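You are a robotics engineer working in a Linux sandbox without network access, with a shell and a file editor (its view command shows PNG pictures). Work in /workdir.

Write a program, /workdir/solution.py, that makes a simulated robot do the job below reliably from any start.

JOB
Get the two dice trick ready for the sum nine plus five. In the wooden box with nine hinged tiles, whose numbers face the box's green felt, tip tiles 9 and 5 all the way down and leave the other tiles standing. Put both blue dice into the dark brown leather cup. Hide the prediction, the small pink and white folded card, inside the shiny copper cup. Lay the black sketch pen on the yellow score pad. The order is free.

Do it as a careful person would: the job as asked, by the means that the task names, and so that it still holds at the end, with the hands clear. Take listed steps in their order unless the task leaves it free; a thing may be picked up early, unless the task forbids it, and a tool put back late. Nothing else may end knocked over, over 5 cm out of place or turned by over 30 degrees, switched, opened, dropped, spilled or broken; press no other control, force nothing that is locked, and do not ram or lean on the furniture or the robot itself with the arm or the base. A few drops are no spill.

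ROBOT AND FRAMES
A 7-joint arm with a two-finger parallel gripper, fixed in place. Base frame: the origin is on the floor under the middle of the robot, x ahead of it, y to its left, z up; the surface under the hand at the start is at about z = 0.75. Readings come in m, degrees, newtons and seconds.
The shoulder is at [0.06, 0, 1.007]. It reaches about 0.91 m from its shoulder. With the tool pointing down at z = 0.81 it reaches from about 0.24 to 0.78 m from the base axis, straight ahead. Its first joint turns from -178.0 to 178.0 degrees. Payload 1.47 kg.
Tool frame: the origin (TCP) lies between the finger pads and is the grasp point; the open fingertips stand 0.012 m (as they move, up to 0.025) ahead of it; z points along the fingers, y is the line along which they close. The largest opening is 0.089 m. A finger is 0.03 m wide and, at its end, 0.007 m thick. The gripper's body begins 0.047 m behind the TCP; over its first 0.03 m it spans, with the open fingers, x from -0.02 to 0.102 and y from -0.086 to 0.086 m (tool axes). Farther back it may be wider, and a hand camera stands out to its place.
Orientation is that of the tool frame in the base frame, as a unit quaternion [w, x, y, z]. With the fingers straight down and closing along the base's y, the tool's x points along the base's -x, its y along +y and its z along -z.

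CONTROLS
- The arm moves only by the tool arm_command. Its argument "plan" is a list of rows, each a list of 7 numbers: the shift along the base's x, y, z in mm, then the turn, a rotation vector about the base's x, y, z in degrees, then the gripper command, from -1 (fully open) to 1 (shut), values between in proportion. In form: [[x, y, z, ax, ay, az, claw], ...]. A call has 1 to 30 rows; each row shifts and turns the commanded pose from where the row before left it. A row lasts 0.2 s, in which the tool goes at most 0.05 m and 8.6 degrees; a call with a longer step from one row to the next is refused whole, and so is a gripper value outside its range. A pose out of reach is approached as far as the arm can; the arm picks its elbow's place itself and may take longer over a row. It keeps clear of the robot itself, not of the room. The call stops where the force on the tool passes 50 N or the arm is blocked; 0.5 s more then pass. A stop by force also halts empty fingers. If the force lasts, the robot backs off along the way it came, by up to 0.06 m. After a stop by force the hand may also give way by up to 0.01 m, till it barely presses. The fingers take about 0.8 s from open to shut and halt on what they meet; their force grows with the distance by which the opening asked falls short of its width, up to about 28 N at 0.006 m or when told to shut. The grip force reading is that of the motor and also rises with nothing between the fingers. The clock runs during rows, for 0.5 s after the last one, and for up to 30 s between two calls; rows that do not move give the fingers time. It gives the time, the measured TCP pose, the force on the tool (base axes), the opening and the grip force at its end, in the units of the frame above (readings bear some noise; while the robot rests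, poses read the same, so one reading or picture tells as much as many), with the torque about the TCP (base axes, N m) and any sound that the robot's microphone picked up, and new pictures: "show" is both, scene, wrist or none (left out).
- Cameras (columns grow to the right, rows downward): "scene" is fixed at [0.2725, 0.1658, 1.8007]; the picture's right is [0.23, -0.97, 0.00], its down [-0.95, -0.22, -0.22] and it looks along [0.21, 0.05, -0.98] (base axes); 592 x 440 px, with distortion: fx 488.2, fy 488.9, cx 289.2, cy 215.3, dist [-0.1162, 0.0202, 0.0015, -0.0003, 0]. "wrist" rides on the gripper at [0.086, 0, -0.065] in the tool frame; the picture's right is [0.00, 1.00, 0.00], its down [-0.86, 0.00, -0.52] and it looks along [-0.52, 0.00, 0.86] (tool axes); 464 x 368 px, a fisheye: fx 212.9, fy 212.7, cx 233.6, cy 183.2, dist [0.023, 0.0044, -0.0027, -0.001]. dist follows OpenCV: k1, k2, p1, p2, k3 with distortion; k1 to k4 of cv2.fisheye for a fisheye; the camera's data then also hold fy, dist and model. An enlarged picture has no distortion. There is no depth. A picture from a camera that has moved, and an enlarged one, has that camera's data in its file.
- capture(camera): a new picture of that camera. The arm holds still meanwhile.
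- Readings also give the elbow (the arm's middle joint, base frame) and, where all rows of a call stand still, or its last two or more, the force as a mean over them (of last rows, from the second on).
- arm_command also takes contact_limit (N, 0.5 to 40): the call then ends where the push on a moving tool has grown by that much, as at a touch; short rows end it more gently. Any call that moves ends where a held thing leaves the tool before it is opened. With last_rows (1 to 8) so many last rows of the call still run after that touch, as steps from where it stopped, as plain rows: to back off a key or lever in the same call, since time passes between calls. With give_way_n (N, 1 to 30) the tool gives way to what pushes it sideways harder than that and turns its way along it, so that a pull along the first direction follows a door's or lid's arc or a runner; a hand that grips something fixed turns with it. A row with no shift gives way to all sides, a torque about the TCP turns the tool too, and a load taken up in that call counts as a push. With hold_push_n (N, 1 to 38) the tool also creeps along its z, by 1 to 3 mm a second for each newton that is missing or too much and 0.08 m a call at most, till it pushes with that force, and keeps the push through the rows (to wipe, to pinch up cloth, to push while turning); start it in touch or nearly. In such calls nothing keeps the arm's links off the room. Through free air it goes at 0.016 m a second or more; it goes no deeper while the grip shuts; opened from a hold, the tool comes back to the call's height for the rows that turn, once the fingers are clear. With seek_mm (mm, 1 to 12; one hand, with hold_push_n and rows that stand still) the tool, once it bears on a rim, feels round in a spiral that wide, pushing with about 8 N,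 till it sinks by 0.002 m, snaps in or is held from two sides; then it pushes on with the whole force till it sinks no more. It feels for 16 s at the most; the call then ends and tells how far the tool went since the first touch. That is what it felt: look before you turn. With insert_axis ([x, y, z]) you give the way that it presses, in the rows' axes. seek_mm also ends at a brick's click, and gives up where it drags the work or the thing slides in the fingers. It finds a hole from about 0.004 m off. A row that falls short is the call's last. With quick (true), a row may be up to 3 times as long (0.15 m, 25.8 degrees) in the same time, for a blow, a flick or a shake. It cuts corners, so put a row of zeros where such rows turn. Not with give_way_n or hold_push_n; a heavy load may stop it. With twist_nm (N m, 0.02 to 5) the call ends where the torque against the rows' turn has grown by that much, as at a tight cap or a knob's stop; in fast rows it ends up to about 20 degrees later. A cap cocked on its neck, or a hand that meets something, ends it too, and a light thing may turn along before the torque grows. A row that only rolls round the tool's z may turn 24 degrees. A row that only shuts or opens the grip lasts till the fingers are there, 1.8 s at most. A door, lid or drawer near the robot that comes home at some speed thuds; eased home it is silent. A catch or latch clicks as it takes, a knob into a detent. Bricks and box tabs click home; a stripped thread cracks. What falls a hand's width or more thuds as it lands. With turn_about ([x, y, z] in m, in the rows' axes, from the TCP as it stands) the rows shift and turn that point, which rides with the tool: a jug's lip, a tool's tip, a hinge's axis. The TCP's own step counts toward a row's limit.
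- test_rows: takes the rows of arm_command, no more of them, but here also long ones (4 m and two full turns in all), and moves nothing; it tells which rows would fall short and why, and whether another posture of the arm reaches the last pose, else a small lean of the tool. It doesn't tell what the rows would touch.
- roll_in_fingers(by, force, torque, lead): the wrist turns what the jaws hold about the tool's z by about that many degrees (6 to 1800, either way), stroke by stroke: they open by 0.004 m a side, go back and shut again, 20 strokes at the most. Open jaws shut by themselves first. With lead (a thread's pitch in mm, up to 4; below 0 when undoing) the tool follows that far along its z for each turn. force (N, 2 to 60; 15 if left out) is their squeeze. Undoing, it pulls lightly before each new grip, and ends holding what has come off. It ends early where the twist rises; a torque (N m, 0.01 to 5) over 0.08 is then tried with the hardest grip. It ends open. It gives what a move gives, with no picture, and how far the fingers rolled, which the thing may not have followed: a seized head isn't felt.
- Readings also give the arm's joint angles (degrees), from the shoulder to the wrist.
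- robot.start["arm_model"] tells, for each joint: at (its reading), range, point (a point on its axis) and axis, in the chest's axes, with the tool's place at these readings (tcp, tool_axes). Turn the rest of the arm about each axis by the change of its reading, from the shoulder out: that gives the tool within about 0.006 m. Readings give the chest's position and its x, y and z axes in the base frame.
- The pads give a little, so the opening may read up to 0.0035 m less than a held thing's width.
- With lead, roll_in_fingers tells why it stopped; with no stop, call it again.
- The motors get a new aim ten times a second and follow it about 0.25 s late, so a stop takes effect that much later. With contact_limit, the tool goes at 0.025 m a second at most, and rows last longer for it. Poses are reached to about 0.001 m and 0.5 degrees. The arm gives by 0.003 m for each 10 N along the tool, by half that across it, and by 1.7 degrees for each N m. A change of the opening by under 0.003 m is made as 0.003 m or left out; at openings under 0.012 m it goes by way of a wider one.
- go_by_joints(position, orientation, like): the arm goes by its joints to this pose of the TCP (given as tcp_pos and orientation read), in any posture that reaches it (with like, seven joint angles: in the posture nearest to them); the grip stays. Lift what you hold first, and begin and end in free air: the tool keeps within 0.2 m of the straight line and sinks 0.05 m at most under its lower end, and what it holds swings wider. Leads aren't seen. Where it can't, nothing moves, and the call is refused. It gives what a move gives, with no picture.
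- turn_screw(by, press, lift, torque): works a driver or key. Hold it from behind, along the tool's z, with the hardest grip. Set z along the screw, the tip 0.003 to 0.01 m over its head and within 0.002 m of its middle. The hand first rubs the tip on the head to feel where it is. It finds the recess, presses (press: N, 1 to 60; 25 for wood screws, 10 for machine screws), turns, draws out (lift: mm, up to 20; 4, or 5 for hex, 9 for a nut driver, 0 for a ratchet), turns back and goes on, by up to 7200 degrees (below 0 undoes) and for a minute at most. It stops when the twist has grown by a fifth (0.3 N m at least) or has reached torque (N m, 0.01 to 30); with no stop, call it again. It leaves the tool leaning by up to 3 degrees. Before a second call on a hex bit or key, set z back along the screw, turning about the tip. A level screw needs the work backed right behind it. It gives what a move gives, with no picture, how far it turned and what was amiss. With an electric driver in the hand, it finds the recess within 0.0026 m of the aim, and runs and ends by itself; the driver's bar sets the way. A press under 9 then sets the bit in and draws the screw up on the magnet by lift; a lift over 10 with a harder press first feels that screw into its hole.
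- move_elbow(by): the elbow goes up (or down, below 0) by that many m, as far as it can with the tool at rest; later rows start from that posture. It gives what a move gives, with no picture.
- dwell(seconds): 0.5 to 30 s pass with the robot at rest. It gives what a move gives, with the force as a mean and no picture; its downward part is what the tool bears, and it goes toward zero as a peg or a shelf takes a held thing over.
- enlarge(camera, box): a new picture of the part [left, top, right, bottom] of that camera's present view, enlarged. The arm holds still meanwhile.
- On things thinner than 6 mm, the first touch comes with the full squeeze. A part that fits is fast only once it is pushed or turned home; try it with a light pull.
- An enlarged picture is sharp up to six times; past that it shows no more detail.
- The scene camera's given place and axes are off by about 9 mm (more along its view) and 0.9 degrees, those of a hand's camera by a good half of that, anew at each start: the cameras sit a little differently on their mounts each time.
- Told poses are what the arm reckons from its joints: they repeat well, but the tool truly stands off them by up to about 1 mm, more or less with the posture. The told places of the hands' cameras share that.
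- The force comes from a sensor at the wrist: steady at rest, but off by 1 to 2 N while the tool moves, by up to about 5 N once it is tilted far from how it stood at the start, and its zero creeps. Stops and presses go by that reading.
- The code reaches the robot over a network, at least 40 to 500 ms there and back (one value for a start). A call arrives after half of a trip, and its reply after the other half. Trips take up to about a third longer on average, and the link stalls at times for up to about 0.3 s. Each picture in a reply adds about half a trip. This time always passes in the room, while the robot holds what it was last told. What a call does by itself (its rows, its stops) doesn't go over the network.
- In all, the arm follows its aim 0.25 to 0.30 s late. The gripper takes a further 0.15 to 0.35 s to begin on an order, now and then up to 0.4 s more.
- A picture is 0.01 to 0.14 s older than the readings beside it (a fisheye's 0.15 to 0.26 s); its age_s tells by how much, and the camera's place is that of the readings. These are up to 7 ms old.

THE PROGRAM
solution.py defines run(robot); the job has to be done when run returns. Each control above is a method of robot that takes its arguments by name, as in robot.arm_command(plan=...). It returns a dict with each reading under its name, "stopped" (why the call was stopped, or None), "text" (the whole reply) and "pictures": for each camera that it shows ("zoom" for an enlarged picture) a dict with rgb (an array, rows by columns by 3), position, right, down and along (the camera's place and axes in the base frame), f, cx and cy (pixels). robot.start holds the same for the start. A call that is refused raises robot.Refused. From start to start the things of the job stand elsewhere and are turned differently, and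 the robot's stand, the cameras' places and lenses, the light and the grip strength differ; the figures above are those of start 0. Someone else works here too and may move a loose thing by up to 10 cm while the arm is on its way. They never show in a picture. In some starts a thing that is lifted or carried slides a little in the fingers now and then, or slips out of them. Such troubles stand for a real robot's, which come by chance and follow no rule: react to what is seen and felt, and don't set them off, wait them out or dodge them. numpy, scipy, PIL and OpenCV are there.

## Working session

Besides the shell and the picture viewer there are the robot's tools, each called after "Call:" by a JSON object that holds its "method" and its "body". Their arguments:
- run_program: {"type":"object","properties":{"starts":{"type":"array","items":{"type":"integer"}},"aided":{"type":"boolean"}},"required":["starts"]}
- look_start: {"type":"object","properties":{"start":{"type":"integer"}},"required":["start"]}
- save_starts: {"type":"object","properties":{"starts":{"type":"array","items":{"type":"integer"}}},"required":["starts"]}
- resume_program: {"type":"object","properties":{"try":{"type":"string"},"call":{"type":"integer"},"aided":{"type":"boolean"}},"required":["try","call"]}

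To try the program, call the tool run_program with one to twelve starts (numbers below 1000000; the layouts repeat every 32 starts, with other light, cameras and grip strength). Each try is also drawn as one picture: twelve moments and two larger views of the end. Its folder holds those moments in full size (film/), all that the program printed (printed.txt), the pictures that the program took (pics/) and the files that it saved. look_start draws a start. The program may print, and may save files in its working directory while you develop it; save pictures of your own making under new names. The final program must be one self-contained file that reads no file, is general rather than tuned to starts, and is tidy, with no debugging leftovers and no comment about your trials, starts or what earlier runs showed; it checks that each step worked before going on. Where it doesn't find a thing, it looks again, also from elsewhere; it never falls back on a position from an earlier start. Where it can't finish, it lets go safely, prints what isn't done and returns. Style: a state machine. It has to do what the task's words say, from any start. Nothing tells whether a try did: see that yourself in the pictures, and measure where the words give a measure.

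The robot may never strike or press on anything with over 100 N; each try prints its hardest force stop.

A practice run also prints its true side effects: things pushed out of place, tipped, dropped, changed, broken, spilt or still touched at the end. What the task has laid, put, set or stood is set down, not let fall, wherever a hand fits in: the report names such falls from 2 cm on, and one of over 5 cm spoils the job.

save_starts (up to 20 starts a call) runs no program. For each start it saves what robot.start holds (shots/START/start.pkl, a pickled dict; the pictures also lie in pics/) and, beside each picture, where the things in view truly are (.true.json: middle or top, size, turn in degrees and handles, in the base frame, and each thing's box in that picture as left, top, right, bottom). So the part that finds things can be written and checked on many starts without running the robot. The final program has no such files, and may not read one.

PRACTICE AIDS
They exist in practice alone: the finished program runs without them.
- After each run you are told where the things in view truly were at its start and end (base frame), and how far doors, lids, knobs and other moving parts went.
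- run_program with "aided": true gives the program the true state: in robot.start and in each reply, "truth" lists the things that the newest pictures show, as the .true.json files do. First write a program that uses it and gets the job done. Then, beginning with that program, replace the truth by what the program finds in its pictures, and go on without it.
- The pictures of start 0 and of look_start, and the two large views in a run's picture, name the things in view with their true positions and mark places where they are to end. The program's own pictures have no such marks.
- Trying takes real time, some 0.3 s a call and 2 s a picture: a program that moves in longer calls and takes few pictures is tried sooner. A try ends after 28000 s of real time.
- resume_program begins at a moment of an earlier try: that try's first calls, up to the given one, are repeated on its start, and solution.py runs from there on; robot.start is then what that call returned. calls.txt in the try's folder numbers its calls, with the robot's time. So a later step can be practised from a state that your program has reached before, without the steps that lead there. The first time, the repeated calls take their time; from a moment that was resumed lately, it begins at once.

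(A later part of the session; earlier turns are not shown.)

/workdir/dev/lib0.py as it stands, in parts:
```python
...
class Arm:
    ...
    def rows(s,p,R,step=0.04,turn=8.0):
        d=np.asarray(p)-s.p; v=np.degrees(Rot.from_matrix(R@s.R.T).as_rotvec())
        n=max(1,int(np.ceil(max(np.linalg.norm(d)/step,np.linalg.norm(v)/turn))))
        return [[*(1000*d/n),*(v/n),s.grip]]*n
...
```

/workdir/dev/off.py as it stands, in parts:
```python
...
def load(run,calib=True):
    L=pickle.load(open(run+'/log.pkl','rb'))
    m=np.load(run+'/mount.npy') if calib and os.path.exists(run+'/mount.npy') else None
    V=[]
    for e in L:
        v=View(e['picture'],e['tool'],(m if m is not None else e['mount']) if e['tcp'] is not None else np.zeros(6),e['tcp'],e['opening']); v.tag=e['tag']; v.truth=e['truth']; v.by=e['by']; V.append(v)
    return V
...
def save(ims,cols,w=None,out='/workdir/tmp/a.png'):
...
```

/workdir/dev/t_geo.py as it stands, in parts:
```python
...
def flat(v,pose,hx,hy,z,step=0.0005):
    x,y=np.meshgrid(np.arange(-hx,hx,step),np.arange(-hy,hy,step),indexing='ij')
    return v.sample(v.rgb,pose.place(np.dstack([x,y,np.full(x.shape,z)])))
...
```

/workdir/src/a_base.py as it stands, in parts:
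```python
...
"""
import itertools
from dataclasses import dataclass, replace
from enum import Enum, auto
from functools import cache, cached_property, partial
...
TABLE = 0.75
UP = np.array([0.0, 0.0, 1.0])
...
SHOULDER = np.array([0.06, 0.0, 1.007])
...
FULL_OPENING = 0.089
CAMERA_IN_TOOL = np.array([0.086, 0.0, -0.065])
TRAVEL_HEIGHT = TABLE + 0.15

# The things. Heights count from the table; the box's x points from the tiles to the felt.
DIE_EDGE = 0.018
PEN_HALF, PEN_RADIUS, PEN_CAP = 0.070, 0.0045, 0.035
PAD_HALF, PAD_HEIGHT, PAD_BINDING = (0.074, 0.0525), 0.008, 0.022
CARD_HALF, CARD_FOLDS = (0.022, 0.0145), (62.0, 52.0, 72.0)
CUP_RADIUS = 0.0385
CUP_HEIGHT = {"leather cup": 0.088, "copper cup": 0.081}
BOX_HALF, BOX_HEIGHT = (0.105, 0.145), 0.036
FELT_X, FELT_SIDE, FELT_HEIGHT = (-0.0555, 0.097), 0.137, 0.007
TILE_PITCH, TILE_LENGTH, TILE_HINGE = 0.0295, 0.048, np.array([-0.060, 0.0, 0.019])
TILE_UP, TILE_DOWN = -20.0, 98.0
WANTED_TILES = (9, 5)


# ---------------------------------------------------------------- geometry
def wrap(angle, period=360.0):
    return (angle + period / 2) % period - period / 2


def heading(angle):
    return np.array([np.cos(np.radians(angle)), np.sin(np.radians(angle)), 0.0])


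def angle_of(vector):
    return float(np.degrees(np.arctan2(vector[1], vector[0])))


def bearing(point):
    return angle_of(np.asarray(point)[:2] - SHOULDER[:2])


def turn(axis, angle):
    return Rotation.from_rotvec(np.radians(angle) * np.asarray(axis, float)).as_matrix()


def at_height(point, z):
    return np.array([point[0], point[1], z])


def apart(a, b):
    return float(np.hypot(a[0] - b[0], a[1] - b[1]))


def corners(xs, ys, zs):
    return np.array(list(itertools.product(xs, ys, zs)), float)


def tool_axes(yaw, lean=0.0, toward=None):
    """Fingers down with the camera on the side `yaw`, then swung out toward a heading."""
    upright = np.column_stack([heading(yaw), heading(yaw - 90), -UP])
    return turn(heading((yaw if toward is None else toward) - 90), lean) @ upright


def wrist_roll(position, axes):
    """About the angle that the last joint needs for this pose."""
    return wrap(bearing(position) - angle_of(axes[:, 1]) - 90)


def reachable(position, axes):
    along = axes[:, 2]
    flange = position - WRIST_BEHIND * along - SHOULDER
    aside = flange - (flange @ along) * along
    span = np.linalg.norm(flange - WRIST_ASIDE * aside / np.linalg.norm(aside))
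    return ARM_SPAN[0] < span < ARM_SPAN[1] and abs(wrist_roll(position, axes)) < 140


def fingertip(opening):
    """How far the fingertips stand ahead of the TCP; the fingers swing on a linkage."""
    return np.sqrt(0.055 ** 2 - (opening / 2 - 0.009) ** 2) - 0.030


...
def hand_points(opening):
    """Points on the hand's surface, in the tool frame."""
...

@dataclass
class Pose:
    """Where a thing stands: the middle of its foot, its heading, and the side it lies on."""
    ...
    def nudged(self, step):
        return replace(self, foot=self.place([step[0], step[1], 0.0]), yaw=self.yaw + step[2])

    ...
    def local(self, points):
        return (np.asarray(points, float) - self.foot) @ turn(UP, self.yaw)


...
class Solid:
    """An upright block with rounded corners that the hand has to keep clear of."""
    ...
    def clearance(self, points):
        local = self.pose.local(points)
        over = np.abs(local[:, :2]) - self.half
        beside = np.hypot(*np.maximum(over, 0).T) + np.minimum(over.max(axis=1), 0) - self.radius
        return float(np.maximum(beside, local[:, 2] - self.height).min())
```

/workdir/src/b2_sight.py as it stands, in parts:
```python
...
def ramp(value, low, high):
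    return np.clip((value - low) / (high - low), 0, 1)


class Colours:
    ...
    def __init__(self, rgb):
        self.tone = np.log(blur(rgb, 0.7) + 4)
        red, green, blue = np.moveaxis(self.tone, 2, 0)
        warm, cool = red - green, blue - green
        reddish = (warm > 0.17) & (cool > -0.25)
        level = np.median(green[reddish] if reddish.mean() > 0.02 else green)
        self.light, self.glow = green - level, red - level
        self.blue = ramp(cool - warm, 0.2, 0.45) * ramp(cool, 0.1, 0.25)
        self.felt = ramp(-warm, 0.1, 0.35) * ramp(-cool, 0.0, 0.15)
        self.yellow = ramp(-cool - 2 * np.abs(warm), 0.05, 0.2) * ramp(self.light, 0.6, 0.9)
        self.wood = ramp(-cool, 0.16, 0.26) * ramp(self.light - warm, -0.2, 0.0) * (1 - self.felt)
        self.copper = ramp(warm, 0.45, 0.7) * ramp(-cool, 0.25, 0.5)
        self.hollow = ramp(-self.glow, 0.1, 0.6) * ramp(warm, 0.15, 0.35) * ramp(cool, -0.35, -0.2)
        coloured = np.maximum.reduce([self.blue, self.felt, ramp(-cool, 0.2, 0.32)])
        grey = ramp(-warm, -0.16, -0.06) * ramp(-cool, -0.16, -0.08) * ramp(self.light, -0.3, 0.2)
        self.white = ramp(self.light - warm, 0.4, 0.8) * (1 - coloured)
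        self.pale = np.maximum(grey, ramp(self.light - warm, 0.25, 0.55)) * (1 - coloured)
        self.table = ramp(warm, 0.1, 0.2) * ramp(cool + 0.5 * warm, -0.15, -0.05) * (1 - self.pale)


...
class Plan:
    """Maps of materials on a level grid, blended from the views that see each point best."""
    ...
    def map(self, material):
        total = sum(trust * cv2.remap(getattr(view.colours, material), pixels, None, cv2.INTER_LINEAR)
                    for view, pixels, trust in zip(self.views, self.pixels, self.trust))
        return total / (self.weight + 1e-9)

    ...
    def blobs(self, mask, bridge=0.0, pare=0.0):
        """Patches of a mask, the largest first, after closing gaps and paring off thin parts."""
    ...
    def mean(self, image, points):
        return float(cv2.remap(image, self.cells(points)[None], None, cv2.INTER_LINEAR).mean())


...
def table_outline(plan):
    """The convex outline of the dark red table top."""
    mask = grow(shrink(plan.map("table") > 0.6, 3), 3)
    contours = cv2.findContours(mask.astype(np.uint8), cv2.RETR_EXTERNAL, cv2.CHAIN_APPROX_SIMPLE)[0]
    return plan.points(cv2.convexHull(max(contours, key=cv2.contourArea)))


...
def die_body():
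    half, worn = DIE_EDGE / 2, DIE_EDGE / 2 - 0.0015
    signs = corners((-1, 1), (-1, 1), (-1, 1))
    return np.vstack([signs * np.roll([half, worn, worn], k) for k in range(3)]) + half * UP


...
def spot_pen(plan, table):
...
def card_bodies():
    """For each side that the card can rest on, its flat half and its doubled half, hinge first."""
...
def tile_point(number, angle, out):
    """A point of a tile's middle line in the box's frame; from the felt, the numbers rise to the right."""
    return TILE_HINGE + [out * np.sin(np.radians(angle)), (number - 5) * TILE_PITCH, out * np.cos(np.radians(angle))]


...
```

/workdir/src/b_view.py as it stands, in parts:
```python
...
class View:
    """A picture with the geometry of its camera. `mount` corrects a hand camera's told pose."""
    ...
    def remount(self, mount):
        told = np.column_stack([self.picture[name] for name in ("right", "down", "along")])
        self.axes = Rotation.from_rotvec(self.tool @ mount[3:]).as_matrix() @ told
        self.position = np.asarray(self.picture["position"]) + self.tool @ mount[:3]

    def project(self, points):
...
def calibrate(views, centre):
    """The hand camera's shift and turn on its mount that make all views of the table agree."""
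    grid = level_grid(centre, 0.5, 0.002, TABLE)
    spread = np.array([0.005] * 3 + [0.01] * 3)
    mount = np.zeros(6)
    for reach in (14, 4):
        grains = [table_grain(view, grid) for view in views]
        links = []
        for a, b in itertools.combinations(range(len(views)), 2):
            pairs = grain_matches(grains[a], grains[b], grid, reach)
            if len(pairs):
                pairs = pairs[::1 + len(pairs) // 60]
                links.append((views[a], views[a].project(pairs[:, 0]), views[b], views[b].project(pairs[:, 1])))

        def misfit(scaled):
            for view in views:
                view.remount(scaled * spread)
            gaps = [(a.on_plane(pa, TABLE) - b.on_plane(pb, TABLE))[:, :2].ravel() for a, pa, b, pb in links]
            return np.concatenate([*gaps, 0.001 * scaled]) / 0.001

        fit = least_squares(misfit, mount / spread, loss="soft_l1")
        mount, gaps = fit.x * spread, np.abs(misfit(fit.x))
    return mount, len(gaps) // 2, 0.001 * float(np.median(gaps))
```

```bash
cd /workdir && sed -i "/print('   cup',name/d" src/b2_sight.py && cat >> src/b2_sight.py <<'E'


def inside_cup(view, cup, material, height):
    """The area that a material covers within a cup, measured at this height."""
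    plan = Plan([view], cup.foot, CUP_RADIUS, height, 0.0005)
    within = np.linalg.norm((plan.grid - cup.foot)[..., :2], axis=2) < CUP_RADIUS - 0.005
    return sum(blob.area for blob in plan.blobs((plan.map(material) > 0.5) & within, bridge=0.002, pare=0.002))


def overhang(pen, pad):
    """How far the pen's ends stand out over the pad, along it and across it; below 0 within it."""
    return np.abs(pad.local(pen.place([[-PEN_HALF, 0, 0], [PEN_HALF, 0, 0]]))[:, :2]).max(axis=0) - PAD_HALF


@dataclass(frozen=True)
class Kind:
    """How to find and measure a kind of thing, and the room that it takes up."""
    spot: callable
    fit: callable
    least_score: float
    radius: float
    height: float
    distance: float
    blocks: tuple
    sides: tuple = (0.0,)
    slant: float = 0.0

    def solids(self, pose):
        return [Solid(pose.nudged([x, y, 0]), half, height, radius) for x, y, half, height, radius in self.blocks]


def cup_kind(name):
    return Kind(partial(spot_cup, name), partial(fit_cup, name), 0.36, 0.055, CUP_HEIGHT[name], 0.17,
                ((0, 0, (0, 0), CUP_HEIGHT[name], CUP_RADIUS),))


BOX_BLOCKS = ((-0.08, 0, (0.025, BOX_HALF[1]), BOX_HEIGHT, 0), (-0.07, 0, (0.012, FELT_SIDE), 0.066, 0),
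              (0.101, 0, (0.004, BOX_HALF[1]), BOX_HEIGHT, 0),
              *((0, y, (BOX_HALF[0], 0.004), BOX_HEIGHT, 0) for y in (-0.141, 0.141)))
KINDS = {
    "box": Kind(spot_box, fit_box, 0.3, 0.17, FELT_HEIGHT, 0.3, BOX_BLOCKS),
    "pad": Kind(spot_pad, fit_pad, 0.35, 0.11, PAD_HEIGHT, 0.26, ((0, 0, PAD_HALF, PAD_HEIGHT, 0),)),
    "leather cup": cup_kind("leather cup"),
    "copper cup": cup_kind("copper cup"),
    "die": Kind(spot_dice, fit_die, 0.55, 0.035, DIE_EDGE / 2, 0.2, ((0, 0, (0.009, 0.009), DIE_EDGE, 0.002),), slant=10.0),
    "card": Kind(spot_card, fit_card, 0.55, 0.05, 0.01, 0.2, ((0, 0, (0.02, 0.015), 0.027, 0.003),), (-70.0, 70.0), 25.0),
    "pen": Kind(spot_pen, fit_pen, 0.3, 0.09, PEN_RADIUS, 0.22, ((0, 0, (PEN_HALF, 0), 0.01, 0.005),), slant=10.0),
}
E
cat > src/c_arm.py <<'E'


# ---------------------------------------------------------------- the arm

class Setback(Exception):
    """A step did not work out; the state machine looks again and retries."""


@dataclass
class Aim:
    """A pose of the hand, its opening, and the corners of what it holds there, in the tool frame."""
    position: np.ndarray
    axes: np.ndarray
    opening: float = FULL_OPENING
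    load: np.ndarray | None = None

    @property
    def hover(self):
        return self.position + HOVER * UP

    def hand(self):
        return hand_points(self.opening) @ self.axes.T + self.position


class Arm:
    """Moves, grips and takes pictures."""

    def __init__(self, robot):
        self.robot = robot
        self.mount = np.zeros(6)
        self.claw = -1.0
        self.note(robot.start)

    def note(self, reply):
        w, x, y, z = reply["orientation"]
        self.position = np.array(reply["tcp_pos"], float)
        self.axes = Rotation.from_quat([x, y, z, w]).as_matrix()
        self.opening = reply["opening"]
        return reply

    def unfold(self, aim):
        """Go through free air to a pose, in the elbow-up posture."""
        x, y, z, w = Rotation.from_matrix(aim.axes).as_quat().tolist()
        like = [bearing(aim.position), 0.0, 0.0, 90.0, 0.0, 80.0, wrist_roll(aim.position, aim.axes)]
        self.note(self.robot.go_by_joints(position=aim.position.tolist(), orientation=[w, x, y, z], like=like))

    def rows_to(self, position, axes, step):
        """Rows along a straight line; the hand turns the way round that its last joint allows."""
        def yaw_and_lean(at, frame):
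            yaw = bearing(at) - wrist_roll(at, frame)
            return yaw, Rotation.from_matrix(frame @ tool_axes(yaw).T).as_rotvec()

        yaw0, lean0 = yaw_and_lean(self.position, self.axes)
        yaw1, lean1 = yaw_and_lean(position, axes)
        swing = np.hypot(yaw1 - yaw0, np.degrees(np.linalg.norm(lean1 - lean0)))
        count = max(1, int(np.ceil(max(np.linalg.norm(position - self.position) / step, swing / 7.0))))
        shift = 1000 * (position - self.position) / count
        frames = [Rotation.from_rotvec(lean0 + s * (lean1 - lean0)).as_matrix() @ tool_axes(yaw0 + s * (yaw1 - yaw0))
                  for s in np.linspace(0, 1, count + 1)]
        return [[*shift, *Rotation.from_matrix(b @ a.T).as_rotvec(degrees=True), self.claw]
                for a, b in zip(frames, frames[1:])]

    def command(self, rows, **options):
        """Run rows; gives the reason if the robot stopped early."""
        for first in range(0, len(rows), 30):
            plan = np.array(rows[first:first + 30], float).tolist()
            stopped = self.note(self.robot.arm_command(plan=plan, **options))["stopped"]
            if stopped:
                return stopped
        return None

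    def still(self):
        return [[0, 0, 0, 0, 0, 0, self.claw]]

    def move(self, position, axes, step=0.04, **options):
        stopped = self.command(self.rows_to(position, axes, step) + self.still(), **options)
        if stopped:
            raise Setback(stopped)
        if np.linalg.norm(self.position - position) > 0.008:
            raise Setback("the arm fell short of its aim")

    def creep(self, position, axes):
        """Move slowly where nothing should be in the way."""
        self.move(position, axes, 0.02, contact_limit=TOUCH)

    def touch_down(self, aim, reach):
        """Lower the hand until it meets something, at most `reach` below the aim."""
        self.creep(aim.position + reach * UP, aim.axes)
        return bool(self.command(self.rows_to(aim.position - reach * UP, aim.axes, 0.001), contact_limit=TOUCH / 2))

    def rise(self):
        """Go straight up to the travel height."""
        if self.position[2] < TRAVEL_HEIGHT - 0.005:
            self.move(at_height(self.position, TRAVEL_HEIGHT), self.axes, 0.025)

    def travel(self, position, axes):
        """Go to a pose, or to the travel height above it."""
        self.rise()
        self.move(at_height(position, max(position[2], TRAVEL_HEIGHT)), axes)

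    def set_opening(self, opening):
        self.claw = float(np.clip(1 - 2 * opening / FULL_OPENING, -1, 1))
        self.command(self.still())

    def look(self):
        reply = self.robot.capture(camera="wrist")
        return View(reply["pictures"]["wrist"], self.axes, self.mount, self.position, self.opening)

    def zoom(self, view, point, radius):
        """An enlarged picture of a ball round a point; `view` itself if the ball fills it."""
        height, width = view.rgb.shape[:2]
        half = max(32.0, view.focal[0] * radius / np.linalg.norm(point - view.position))
        if half > 0.3 * height:
            return view
        column, row = np.clip(view.project(point), half, [width - half, height - half])
        reply = self.robot.enlarge(camera="wrist", box=[int(v) for v in (column - half, row - half, column + half, row + half)])
        return View(reply["pictures"]["zoom"], self.axes, self.mount, self.position, self.opening)
E
cat > src/d_plan.py <<'E'


# ---------------------------------------------------------------- planning
# A planner lists options as (cost, aim); a cost of 1 is about as bad as a degree of lean.

def cheapest(options, extra=lambda aim: 0.0):
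    """The option in reach with the lowest sum of its own cost and the extra one; (inf, None) if none."""
    best, choice = np.inf, None
    for cost, aim in sorted(options, key=lambda option: option[0]):
        if cost >= best:
            break
        top = at_height(aim.position, max(aim.position[2], TRAVEL_HEIGHT))
        if reachable(aim.position, aim.axes) and reachable(top, aim.axes):
            cost += extra(aim)
            if cost < best:
                best, choice = cost, aim
    return best, choice


def crowding(solids, aim):
    """A cost that grows as the hand comes within 12 mm of other things."""
    hand = aim.hand()
    return sum(np.clip(12 - 1000 * solid.clearance(hand), 0, 18) ** 2 for solid in solids)


def camera_aim(direction, radius, height, side, lean):
    """The pose that puts the camera at this bearing and distance from the shoulder."""
    axes = tool_axes(direction + side, lean, direction)
    return Aim(at_height(SHOULDER, TABLE + height) + radius * heading(direction) - axes @ CAMERA_IN_TOOL, axes)


def look_options(point, distance, side, slant):
    """Poses from which the camera sees a point, clear of the fingers, at about this slant."""
    out = bearing(point)
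    for swing, lean in itertools.product({side, side / 2, 0.0}, range(0, 55, 5)):
        axes = tool_axes(out + swing, lean, out)
        for ray in range(5, 30, 5):
            sight = axes @ turn([0, 1, 0], -ray)[:, 2]
            position = point - distance * sight - axes @ CAMERA_IN_TOOL
            position = position + sight * max(TRAVEL_HEIGHT - position[2], 0.0) / sight[2]
            cost = abs(np.degrees(np.arccos(min(-sight[2], 1.0))) - slant) + 0.4 * abs(ray - 20) + 0.1 * lean
            yield cost + abs(swing - side), Aim(position, axes)


def pinch(body, middle, floor, yaw, pitch, opening):
    """The aim that has the ends of the pads at a body's middle and the lowest tip at height `floor`."""
    axes = tool_axes(yaw, pitch)
    face = corners(np.linspace(-0.015, 0.015, 13), [0], fingertip(0.018) - np.linspace(0, 0.03, 13)) @ axes.T
    lowest = face[:, 2].min()
    centre = face[face[:, 2] - lowest < body[:, 2].max() - floor].mean(axis=0)
    position = at_height(middle - centre, floor - lowest)
    return Aim(position, axes, opening, (body - position) @ axes)


def turn_cost(aim):
    return 0.05 * abs(wrist_roll(aim.position, aim.axes))


def die_grips(die, cup):
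    body = die.place(die_body())
    for quarter, skew, pitch, shift, opening in itertools.product(
            range(4), (0, 15, -15, 30, -30), (0, 15, -15, 30, 45), (0, 0.006, -0.006), (0.038, 0.03)):
        yaw = die.yaw + 90 * quarter + skew
        aim = pinch(body, die.foot + shift * heading(yaw), die.foot[2] + 0.003, yaw, pitch, opening)
        narrow = 3000 * (0.038 - opening) * (1 + abs(skew) / 15)
        yield 1.5 * abs(skew) + abs(pitch) + 4000 * abs(shift) + narrow + turn_cost(aim), aim


def card_grips(card, cup):
    """The fingers fold the card by its faces; a half that lies flat then stands out to one side."""
    halves = [card.place(half) for half in card_bodies()[card.lie]]
    middles = np.array([half.mean(axis=0) for half in halves])
    top = max(half[:, 2].max() for half in halves)
    lying = middles[:, 2].argmin() if middles[:, 2].min() < card.foot[2] + 0.005 else None
    middle = middles.mean(axis=0) if lying is None else middles[1 - lying]
    across = middles[0] - middles[1] if lying is None else middles[lying] - middle
    folded = corners((-0.023, 0.023), (-0.006, 0.006 if lying is None else 0.028), (0.0,))
    folded = np.vstack([folded, folded * [1, 0.2, 1] + (top - card.foot[2]) * UP])
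    folded = Pose(at_height(middle, card.foot[2]), angle_of(across) - 90).place(folded)
    for flip, skew, pitch, shift, opening in itertools.product(
            (90, -90), (0, 15, -15), (0, 15, -15, 30, 45), (0, 0.008, -0.008), (0.046, 0.036)):
        yaw = angle_of(across) + flip + skew
        aim = pinch(folded, middle + shift * heading(yaw), top - 0.016, yaw, pitch, opening)
        yield 3 * abs(skew) + 2 * abs(pitch) + 4000 * abs(shift) + 2000 * (0.046 - opening) + turn_cost(aim), aim


def pen_grips(pen, pad):
    """The pitch of the grip has to suit the pad too, since the pen is laid down level."""
    body = pen.place([[-PEN_HALF, 0, PEN_RADIUS], [PEN_HALF, 0, PEN_RADIUS]])
    for pitch in (0, 10, -10, 20, 30):
        grips = [(1500 * abs(shift) + 1.5 * abs(pitch),
                  pinch(body, pen.place([shift, 0, 0]), pen.foot[2] + 0.001, pen.yaw + flip, pitch, 0.026))
                 for shift in (0, -0.015, -0.03) for flip in (0, 180)]
        laying = cheapest(pen_drops(grips[0][1], pad))[0]
        yield from ((cost + laying + turn_cost(aim), aim) for cost, aim in grips)


def pen_drops(grip, pad):
    """Level poses of the pen on the pad; for reach, the hand may roll round the pen."""
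    middle, yaw = grip.load.mean(axis=0), angle_of(grip.axes[:, 1]) + 90
    for slew, flip in itertools.product(range(-40, 41, 10), (0, 180)):
        aim_yaw = pad.yaw + slew + flip
        rolls = [(roll, turn(heading(aim_yaw), roll) @ turn(UP, aim_yaw - yaw) @ grip.axes) for roll in range(-24, 25, 6)]
        for x, y in itertools.product(np.arange(-0.016, 0.017, 0.004), np.arange(-0.036, 0.037, 0.012)):
            pen = Pose(pad.place([x, y, PAD_HEIGHT + PEN_RADIUS]), aim_yaw)
            along, across = -1000 * overhang(pen, pad)
            if along > 1 and across > 6:
                cost = 4 * max(7 - along, 0) + 1.5 * max(26 - across, 0) + 100 * np.hypot(x, y)
                for roll, axes in rolls:
                    aim = Aim(pen.foot - axes @ middle, axes, 0.02)
                    yield cost + 1.5 * abs(roll) + turn_cost(aim), aim


def cup_drops(name, opening, grip, cup):
    """Poses that hold the load as deep in a cup as the fingers can go without touching it."""
    rim, out = cup.foot + CUP_HEIGHT[name] * UP, bearing(cup.foot)
    hand = hand_points(opening)
    points = np.vstack([hand[hand[:, 2] > -0.06], grip.load])
    middle = (grip.load.min(axis=0) + grip.load.max(axis=0)) / 2

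    def squeeze(offsets):
        radial, depth = np.hypot(offsets[:, 0], offsets[:, 1]), -offsets[:, 2]
        room = np.where(depth > 0, CUP_MOUTH - CUP_TAPER[name] * depth - radial, np.hypot(radial - CUP_MOUTH, depth))
        return 3 * max(6.5 - 1000 * room.min(), 0.0) ** 2

    for lean in range(0, 55, 5):
        axes = tool_axes(out, lean)
        if not reachable(rim - axes @ middle - 0.012 * heading(out), axes):
            continue
        offsets = (points - middle) @ axes.T
        for ahead, aside, depth in itertools.product((0, 0.004, -0.004, -0.008), (0, 0.003, -0.003), np.arange(-0.01, 0.045, 0.005)):
            shift = ahead * heading(out) + aside * axes[:, 1] - depth * UP
            cost = 0.5 * lean + 1000 * (np.hypot(ahead, aside) - depth) + squeeze(offsets + shift)
            yield cost, Aim(rim + shift - axes @ middle, axes, opening)


def tile_strokes(box, number):
    """Where the shut fingers begin their push: behind the tile's top, turned edgewise to the row."""
    for pitch in (0, 10, 20):
        axes = tool_axes(box.yaw, pitch)
        edge = box.place(tile_point(number, 0, 0.034 + 0.00015 * pitch) - [0.029, 0, 0])
        aim = Aim(edge - axes @ [0.015, 0, fingertip(0.0)], axes, 0.0)
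        if reachable(at_height(aim.position + TILE_STROKE * heading(box.yaw), TRAVEL_HEIGHT), axes):
            yield pitch, aim


def tile_presses(box, number):
    """Where the shut fingers bear on a tile that lies flat."""
    for pitch in (0, 10, 20):
        axes = tool_axes(box.yaw, pitch)
        yield pitch, Aim(box.place(tile_point(number, TILE_DOWN, 0.038) + 0.004 * UP) - axes @ [0, 0, fingertip(0.0)], axes, 0.0)


def choose(options, extra=lambda aim: 0.0):
    aim = cheapest(options, extra)[1]
    if aim is None:
        raise Setback("that place is out of reach")
    return aim
E
cat > src/e_job.py <<'E'


# ---------------------------------------------------------------- what is on the table

# Camera places of a sweep over the table: bearing, radius, height, side and lean.
WIDE_SWEEP = [(80, 0.60, 0.42, 0, 28), (52, 0.64, 0.42, 0, 30), (22, 0.62, 0.42, 0, 30), (-8, 0.62, 0.42, 0, 30),
              (12, 0.44, 0.30, 80, 0), (40, 0.50, 0.28, 0, 5), (68, 0.44, 0.30, -80, 0)]
CLOSE_SWEEP = ([(direction, 0.76, 0.33, 0, 32) for direction in range(100, -21, -24)]
               + [(direction, 0.50, 0.30, 0, 15) for direction in range(-10, 96, 21)])
SWEEP_CENTRE = SHOULDER + 0.5 * heading(38)


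class Missing(Setback):
    """A thing was not found, in spite of a search."""


class Scene:
    """Keeps, for each kind of thing, the places where it was seen, the likeliest first."""

    def __init__(self, arm):
        self.arm = arm
        self.table = None
        self.leads = {name: [] for name in KINDS}

    def sweep(self, places):
        views = []
        for place in places:
            aim = camera_aim(*place)
            self.arm.travel(aim.position, aim.axes)
            views.append(self.arm.look())
        return views

    def survey(self):
        """Calibrate the camera, and find the table and all that is on it."""
        self.arm.unfold(camera_aim(*WIDE_SWEEP[0]))
        views = self.sweep(WIDE_SWEEP)
        self.arm.mount = calibrate(views, SWEEP_CENTRE)
        self.table = table_outline(Plan(views, SWEEP_CENTRE, 0.7, 0.0, 0.004))
        plan = Plan(views, SWEEP_CENTRE, 0.7, 0.008)
        for name in KINDS:
            self.leads[name] = self.sightings(name, plan)

    def known(self, name):
        return self.leads[name][:2 if name == "die" else 1]

    def sightings(self, name, plan):
        """Where a plan shows such a thing, with its foot on the table, the pad or the felt."""
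        poses = KINDS[name].spot(plan, self.table)
        if name not in LOOSE:
            return poses
        cups = [cup for other in CUP_HEIGHT for cup in self.known(other)]
        return [replace(pose, foot=at_height(pose.foot, TABLE + self.support(pose.foot))) for pose in poses
                if all(apart(pose.foot, cup.foot) > CUP_RADIUS - 0.008 for cup in cups)]

    def support(self, point):
        for name, half, height in (("pad", PAD_HALF, PAD_HEIGHT), ("box", BOX_HALF, FELT_HEIGHT)):
            if any((np.abs(pose.local(point)[:2]) < half).all() for pose in self.known(name)):
                return height
        return 0.0

    def notice(self, plan, but):
        """Follow the other things, where a new picture shows that they were moved."""
        for name in KINDS.keys() - {but}:
            if any(apart(pose.foot, plan.centre) < plan.half for pose in self.known(name)):
                seen = self.sightings(name, plan)
                for index, old in enumerate(self.known(name)):
                    new = min(seen, key=lambda pose: apart(pose.foot, old.foot), default=old)
                    if 0.015 < apart(new.foot, old.foot) < 0.13 and all(apart(new.foot, p.foot) > 0.015 for p in self.known(name)):
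                        self.leads[name][index] = new

    def solids(self, but):
        return [solid for name, kind in KINDS.items() for pose in self.known(name) if pose is not but
                for solid in kind.solids(pose)]

    def examine(self, name, lead):
        """Measure a thing from close by: its score, its pose, the last picture, and other sightings."""
        kind, close, seen = KINDS[name], [], []
        for side in kind.sides:
            aim = cheapest(look_options(lead.foot + kind.height * UP, kind.distance, side, kind.slant))[1]
            if aim is None:
                return 0.0, lead, None, seen
            self.arm.travel(aim.position, aim.axes)
            view = self.arm.look()
            plan = Plan([view], lead.foot, 0.3, 0.008)
            self.notice(plan, name)
            seen = sorted(self.sightings(name, plan), key=lambda pose: apart(pose.foot, lead.foot))
            if seen and apart(seen[0].foot, lead.foot) < 0.3 * kind.radius + 0.01:
                lead = seen.pop(0)
            close.append(self.arm.zoom(view, lead.foot + kind.height * UP, kind.radius))
        return *kind.fit(close, lead, self.table), close[-1], seen

    def locate(self, name):
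        """Find a thing where it was last seen, else near there, else anywhere; gives its pose and a close view."""
        leads = self.leads[name]
        for sweep in (None, WIDE_SWEEP, CLOSE_SWEEP):
            if sweep:
                leads[:] = self.sightings(name, Plan(self.sweep(sweep), SWEEP_CENTRE, 0.7, 0.008))
            refuted = []
            while leads and len(refuted) < 4:
                lead = leads.pop(0)
                score, pose, view, seen = self.examine(name, lead)
                if score > KINDS[name].least_score:
                    others = [] if name != "die" else seen + leads
                    leads[:] = distinct([pose] + others)
                    return pose, view
                refuted.append(lead)
                leads[:] = distinct(refuted + seen + leads)[len(distinct(refuted)):]
        raise Missing(f"the {name} is nowhere to be seen")

    def confirm(self, name, pose):
        """From where the hand is now, is a thing still where it was measured?"""
        kind = KINDS[name]
        view = self.arm.look()
        score, found = kind.fit([self.arm.zoom(view, pose.foot + kind.height * UP, kind.radius)], pose, self.table)
        ends = [[kind.radius / 2, 0, 0]] if name in ("box", "pad", "pen") else [[0, 0, 0]]
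        shift = max(apart(found.foot, pose.foot), apart(found.place(ends)[0], pose.place(ends)[0]))
        return score > 0.7 * kind.least_score and shift < 0.007


def distinct(poses):
    kept = []
    for pose in poses:
        if all(apart(pose.foot, other.foot) > 0.015 for other in kept):
            kept.append(pose)
    return kept


# ---------------------------------------------------------------- the state machine

@dataclass(frozen=True)
class Step:
    """A part of the job: the thing to carry, if any, where to, and how to hold and leave it."""
    words: str
    place: str
    thing: str | None = None
    grips: callable = None
    drops: callable = None
    widths: tuple = ()


DICE = Step("both blue dice in the leather cup", "leather cup", "die", die_grips,
            partial(cup_drops, "leather cup", 0.024), (0.012, 0.028))
CARD = Step("the card in the copper cup", "copper cup", "card", card_grips,
            partial(cup_drops, "copper cup", 0.022), (0.0015, 0.03))
PEN = Step("the pen on the score pad", "pad", "pen", pen_grips, pen_drops, (0.004, 0.013))
TILES = Step("tiles 9 and 5 down and the others standing", "box")
STEPS = (DICE, CARD, PEN, TILES)
MOST_TRIES = 12


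class State(Enum):
    SURVEY = auto()
    CHOOSE = auto()
    INSPECT = auto()
    PICK = auto()
    DELIVER = auto()
    TIP = auto()
    RECOVER = auto()
    PUT_BACK = auto()
    RETREAT = auto()
    DONE = auto()


class Job:
    """Each state is a method that gives the next state. A step counts as done once it is seen
    to be, and all steps are inspected again after the last thing has been touched."""

    def __init__(self, robot):
        self.arm = Arm(robot)
        self.scene = Scene(self.arm)
        self.troubles = (Setback, robot.Refused)
        self.step = STEPS[0]
        self.done, self.abandoned = set(), set()
        self.tries, self.released = Counter(), Counter()
        self.grip = self.place = self.tile = None
        self.failed_grips = []

    def run(self):
        state, setbacks_in_a_row = State.SURVEY, 0
        while state is not State.DONE and setbacks_in_a_row < 6:
            try:
                state, setbacks_in_a_row = getattr(self, state.name.lower())(), 0
            except self.troubles as trouble:
                print(f"{state.name.lower()}: {trouble}")
                self.tries[self.step] += MOST_TRIES // 2 if isinstance(trouble, Missing) else 1
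                setbacks_in_a_row += 1
                state = state if state in (State.SURVEY, State.PUT_BACK, State.RETREAT) else State.RECOVER
        left = [step.words for step in STEPS if step not in self.done]
        print("Not done: " + "; ".join(left) if left else "The trick is ready.")

    def survey(self):
        self.scene.survey()
        return State.CHOOSE

    def choose(self):
        first = STEPS.index(self.step)
        for step in STEPS[first:] + STEPS[:first]:
            if step not in self.done | self.abandoned:
                self.step = step
                return State.INSPECT
        return State.RETREAT

    def inspect(self):
        self.arm.set_opening(FULL_OPENING)
        self.place, view = self.scene.locate(self.step.place)
        if self.seen_done(view):
            self.done.add(self.step)
            return State.CHOOSE
        if self.tries[self.step] >= MOST_TRIES or (self.step is TILES and self.tile is None):
            self.abandoned.add(self.step)
            return State.CHOOSE
        self.tries[self.step] += 1
        self.done.clear()
        return State.TIP if self.step is TILES else State.PICK

    def seen_done(self, view):
        if self.step is DICE:
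            faces = inside_cup(view, self.place, "blue", 0.022) / DIE_EDGE ** 2
            return faces > 1.65 or (faces > 0.5 and self.released[DICE] >= 2)
        if self.step is CARD:
            return inside_cup(view, self.place, "paper", 0.03) > 2.5e-4
        if self.step is PEN:
            pens = spot_pen(Plan([view], self.place.foot, 0.15, PAD_HEIGHT + PEN_RADIUS, 0.001), self.scene.table)
            return any((overhang(pen, self.place) < [0.006, -0.002]).all() for pen in pens)
        states = tile_states(view, self.place)
        self.tile = next(((number, states[number]) for number in WANTED_TILES if states[number] != "down"), None)
        return all(state == ("down" if number in WANTED_TILES else "up") for number, state in states.items())

    def hover(self, aim, name, pose):
        """Go to just above an aim, and make sure that the thing there has not been moved."""
        self.arm.travel(aim.hover, aim.axes)
        if self.grip is None:
            self.arm.set_opening(aim.opening)
        if self.arm.position[2] > aim.hover[2] + 0.005:
            self.arm.creep(aim.hover, aim.axes)
        if not self.scene.confirm(name, pose):
            raise Setback(f"the {name} is not where it was")

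    def holding(self):
        return self.grip is not None and self.step.widths[0] < self.arm.opening < self.step.widths[1]

    def pick(self):
        name = self.step.thing
        pose, _ = self.scene.locate(name)
        solids = [solid for solid in self.scene.solids(but=pose) if solid.clearance([pose.foot]) < 0.15]

        def extra(aim):
            repeats = sum(apart(aim.position, old.position) < 0.02 and np.abs(aim.axes - old.axes).max() < 0.2
                          for old in self.failed_grips)
            return crowding(solids, aim) + 40 * repeats

        aim = choose(self.step.grips(pose, self.place), extra)
        self.hover(aim, name, pose)
        self.failed_grips.append(aim)
        self.arm.creep(aim.position + 0.004 * UP, aim.axes)
        if self.arm.command(self.arm.rows_to(aim.position, aim.axes, 0.001), contact_limit=TOUCH):
            self.arm.move(self.arm.position + 0.001 * UP, aim.axes)
        self.arm.set_opening(0.0)
        self.grip = aim
        if not self.holding():
            self.grip = None
            self.arm.set_opening(aim.opening)
            raise Setback(f"the fingers missed the {name}")
        self.failed_grips.pop()
        self.scene.leads[name].remove(pose)
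        self.arm.rise()
        return State.DELIVER

    def deliver(self):
        if self.place is None:
            self.place, _ = self.scene.locate(self.step.place)
        place, self.place = self.place, None
        aim = choose(self.step.drops(self.grip, place),
                     partial(crowding, [solid for solid in self.scene.solids(but=place) if solid.clearance([place.foot]) < 0.15]))
        self.hover(aim, self.step.place, place)
        if self.step is PEN:
            if not self.arm.touch_down(aim, 0.006):
                raise Setback("the pen did not meet the pad")
        else:
            self.arm.creep(aim.position, aim.axes)
        if not self.holding():
            raise Setback(f"the {self.step.thing} has left the fingers")
        self.let_go(aim.opening)
        self.released[self.step] += 1
        return State.INSPECT

    def let_go(self, opening):
        self.arm.set_opening(opening)
        if self.step is PEN:
            self.scene.leads["pen"].insert(0, Pose(at_height(self.arm.position, TABLE)))
        self.grip = None
        self.arm.rise()

    def tip(self):
        (number, state), box = self.tile, self.place
        if state == "up":
            aim = choose(tile_strokes(box, number))
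            self.hover(aim, "box", box)
            self.arm.creep(aim.position, aim.axes)
            self.arm.creep(aim.position + TILE_STROKE * heading(box.yaw), aim.axes)
        else:
            aim = choose(tile_presses(box, number))
            self.hover(aim, "box", box)
            self.arm.touch_down(aim, 0.006)
        self.arm.rise()
        return State.INSPECT

    def recover(self):
        self.arm.command(self.arm.still())
        if self.grip is not None and not self.holding():
            self.grip = None
            self.scene.leads[self.step.thing].insert(0, Pose(at_height(self.arm.position, TABLE), lie=None if self.step is CARD else 0))
        self.arm.rise()
        if self.tries[self.step] > MOST_TRIES:
            self.abandoned.add(self.step)
            return State.CHOOSE if self.grip is None else State.PUT_BACK
        return State.CHOOSE if self.grip is None else State.DELIVER

    def put_back(self):
        if self.grip is not None:
            self.arm.travel(self.grip.position, self.grip.axes)
            self.arm.touch_down(self.grip, 0.006)
            self.let_go(self.grip.opening)
        return State.CHOOSE

    def retreat(self):
        aim = camera_aim(*WIDE_SWEEP[1])
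        self.arm.travel(aim.position, aim.axes)
        return State.DONE


def run(robot):
    Job(robot).run()
E
python3 - <<'E'
s=open('/workdir/src/a_base.py').read()
s=s.replace('import itertools\n','import itertools\nfrom collections import Counter\n')
s=s.replace('TRAVEL_HEIGHT = TABLE + 0.15\n','TRAVEL_HEIGHT = TABLE + 0.15\nHOVER = 0.07\nTOUCH = 4.0\n')
s=s.replace('CUP_RADIUS = 0.0385\n','CUP_RADIUS, CUP_MOUTH = 0.0385, 0.036\n')
s=s.replace('"copper cup": 0.081}\n','"copper cup": 0.081}\nCUP_TAPER = {"leather cup": 0.06, "copper cup": 0.16}\n')
s=s.replace('TILE_UP, TILE_DOWN = -20.0, 98.0\n','TILE_DOWN, TILE_STROKE = 98.0, 0.040\n')
s=s.replace('WANTED_TILES = (9, 5)\n','WANTED_TILES = (9, 5)\nLOOSE = ("die", "card", "pen")\n')
s=s.replace('@dataclass\nclass Pose','@dataclass(eq=False)\nclass Pose')
open('/workdir/src/a_base.py','w').write(s)
s=open('/workdir/src/b_view.py').read()
s=s.replace('''        mount, gaps = fit.x * spread, np.abs(misfit(fit.x))
    return mount, len(gaps) // 2, 0.001 * float(np.median(gaps))''','''        mount = fit.x * spread
        for view in views:
            view.remount(mount)
    return mount''')
open('/workdir/src/b_view.py','w').write(s)
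s=open('/workdir/src/b2_sight.py').read()
s=s.replace('''        self.table = ramp(''','''        self.paper = ramp(cool - warm, -0.6, -0.35) * ramp(self.light, -1.2, -0.7)
        self.table = ramp(''')
open('/workdir/src/b2_sight.py','w').write(s)
E
cat > dev/log.py <<'E'


# ---- development logging (not part of the final program)
import pickle as _pk, sys as _sys, time as _time
LOG=[]; TRUTH={}; TAG=['']; NOW=[0.0]
def _keep(reply):
    t=reply.get('truth')
    if 't' in reply: NOW[0]=reply['t']
    if t is not None: TRUTH['seen']=t
_note=Arm.note
def _n(self,reply):
    _keep(reply); self.reply=reply
    if reply.get('stopped'): print('  [stop]',reply['t'],reply['stopped'][:110],reply['tcp_pos'],reply['force'],reply['opening'])
    if 'sound' in reply.get('text','') or 'hear' in reply.get('text',''): print('  [sound]',reply['t'],[l for l in reply['text'].split('\n') if 'sound' in l or 'hear' in l])
    return _note(self,reply)
Arm.note=_n
_vi=View.__init__
def _v(self,picture,tool=np.eye(3),mount=np.zeros(6),tcp=None,opening=None):
    _vi(self,picture,tool,mount,tcp,opening)
    f=_sys._getframe(2); names=[]; name=''
    while f is not None and len(names)<3:
        names.append(f.f_code.co_name); name=name or f.f_locals.get('name',''); f=f.f_back
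    self.index=len(LOG)
    LOG.append(dict(tag=names[0][:4]+' '+str(name),by=names,picture=picture,tool=tool,mount=np.array(mount),tcp=tcp,opening=opening,truth=TRUTH.get('seen'),t=NOW[0]))
View.__init__=_v
def _p(p): return f"({p.foot[0]:.4f},{p.foot[1]:.4f},{p.foot[2]:.3f},{wrap(p.yaw):.0f}d"+(f",lie{p.lie}" if p.lie else "")+")"
def _wrapfit(name,fit):
    def f(views,guess,table):
        s,p=fit(views,guess,table); LOG[views[-1].index]['fit']=(name,s,p.foot,p.yaw,p.lie,guess.foot,guess.yaw,guess.lie,[v.index for v in views])
        print(f"  #{views[-1].index} t{NOW[0]:.0f} {_sys._getframe(1).f_code.co_name} {name} {s:.2f} {_p(p)} d{1000*apart(p.foot,guess.foot):.1f}"); return s,p
    return f
for _k in list(KINDS): KINDS[_k]=replace(KINDS[_k],fit=_wrapfit(_k,KINDS[_k].fit))
_choose=choose
def choose(options,extra=lambda aim:0.0):
    t0=_time.process_time(); c,aim=cheapest(options,extra)
    if aim is None: raise Setback("that place is out of reach")
    print(f"  aim {_sys._getframe(1).f_code.co_name} cost {c:.0f} (extra {extra(aim):.0f}) {np.round(aim.position,4)} roll {wrist_roll(aim.position,aim.axes):.0f} lean {np.degrees(np.arccos(min(1,-aim.axes[2,2]))):.0f} open {aim.opening} cpu {_time.process_time()-t0:.1f}")
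    return aim
_inside=inside_cup
def inside_cup(view,cup,material,height):
    a=_inside(view,cup,material,height); print(f"  inside {material} {1e6*a:.0f} mm2"); return a
_ts=tile_states
def tile_states(view,box):
    s=_ts(view,box); print('  tiles',''.join(x[0] for x in s.values())); return s
_so=Arm.set_opening
def _s(self,o):
    _so(self,o)
    if o==0: print('  shut',self.opening,self.reply['force'])
Arm.set_opening=_s
_sv=Scene.survey
def _survey(self):
    _sv(self); TRUTH['table']=self.table; TRUTH['mount']=self.arm.mount
    print('  mount',np.round(1000*self.arm.mount,1),{k:len(v) for k,v in self.leads.items()})
Scene.survey=_survey
_run=run
def run(robot):
    class P:
        def __getattr__(s,n):
            f=getattr(robot,n)
            if n in('capture','enlarge'):
                def g(**k):
                    r=f(**k); _keep(r); return r
                return g
            return f
    try: _run(P())
    finally:
        _pk.dump(LOG,open('log.pkl','wb')); np.save('mount.npy',TRUTH.get('mount',np.zeros(6))); np.save('table.npy',TRUTH.get('table',np.zeros(6))); print('end t',NOW[0])
E
cat > build.sh <<'E'
#!/bin/bash
cd /workdir
cat src/a_base.py src/b_view.py src/b2_sight.py src/c_arm.py src/d_plan.py src/e_job.py "$@" > solution.py
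python3 -c "import ast;ast.parse(open('solution.py').read())" && wc -l solution.py
E
chmod +x build.sh; ./build.sh dev/log.py
cat > dev/t_plan.py <<'E'
import json,glob,time,sys
for f in ('a_base','b_view','b2_sight','c_arm','d_plan','e_job'): exec(compile(open(f'/workdir/src/{f}.py').read(),f,'exec'),globals())
def layout(s):
    T={}; dice=[]
    for f in glob.glob(f'/workdir/shots/{s}/**/*.true.json',recursive=True):
        t=json.load(open(f)); t=t if isinstance(t,list) else t.get('things',t)
        for x in t:
            if x['name']=='blue die':
                if all(apart(x['centre'],d['centre'])>.01 for d in dice): dice.append(x)
            else: T[x['name']]=x
    P=lambda x,dy=0:Pose(at_height(x['centre'],TABLE),x['yaw']+dy)
    c=P(T['folded card']); c=Pose(c.foot-turn(UP,c.yaw)@at_height(card_bodies()[0][0].mean(0),0),c.yaw)
    return {'die':[P(d) for d in dice],'card':[c],'pen':[Pose(at_height(T['black sketch pen']['centre'],TABLE)+0.0055*heading(140),140)],'pad':[P(T['score pad'],90)],
      'box':[Pose(at_height(T['number five tile']['pivot'],TABLE)+0.06*heading(45),45)],'leather cup':[P(T['dice cup'])],'copper cup':[P(T['conjuring cup'])]}
lean=lambda a:np.degrees(np.arccos(min(1,-a.axes[2,2])))
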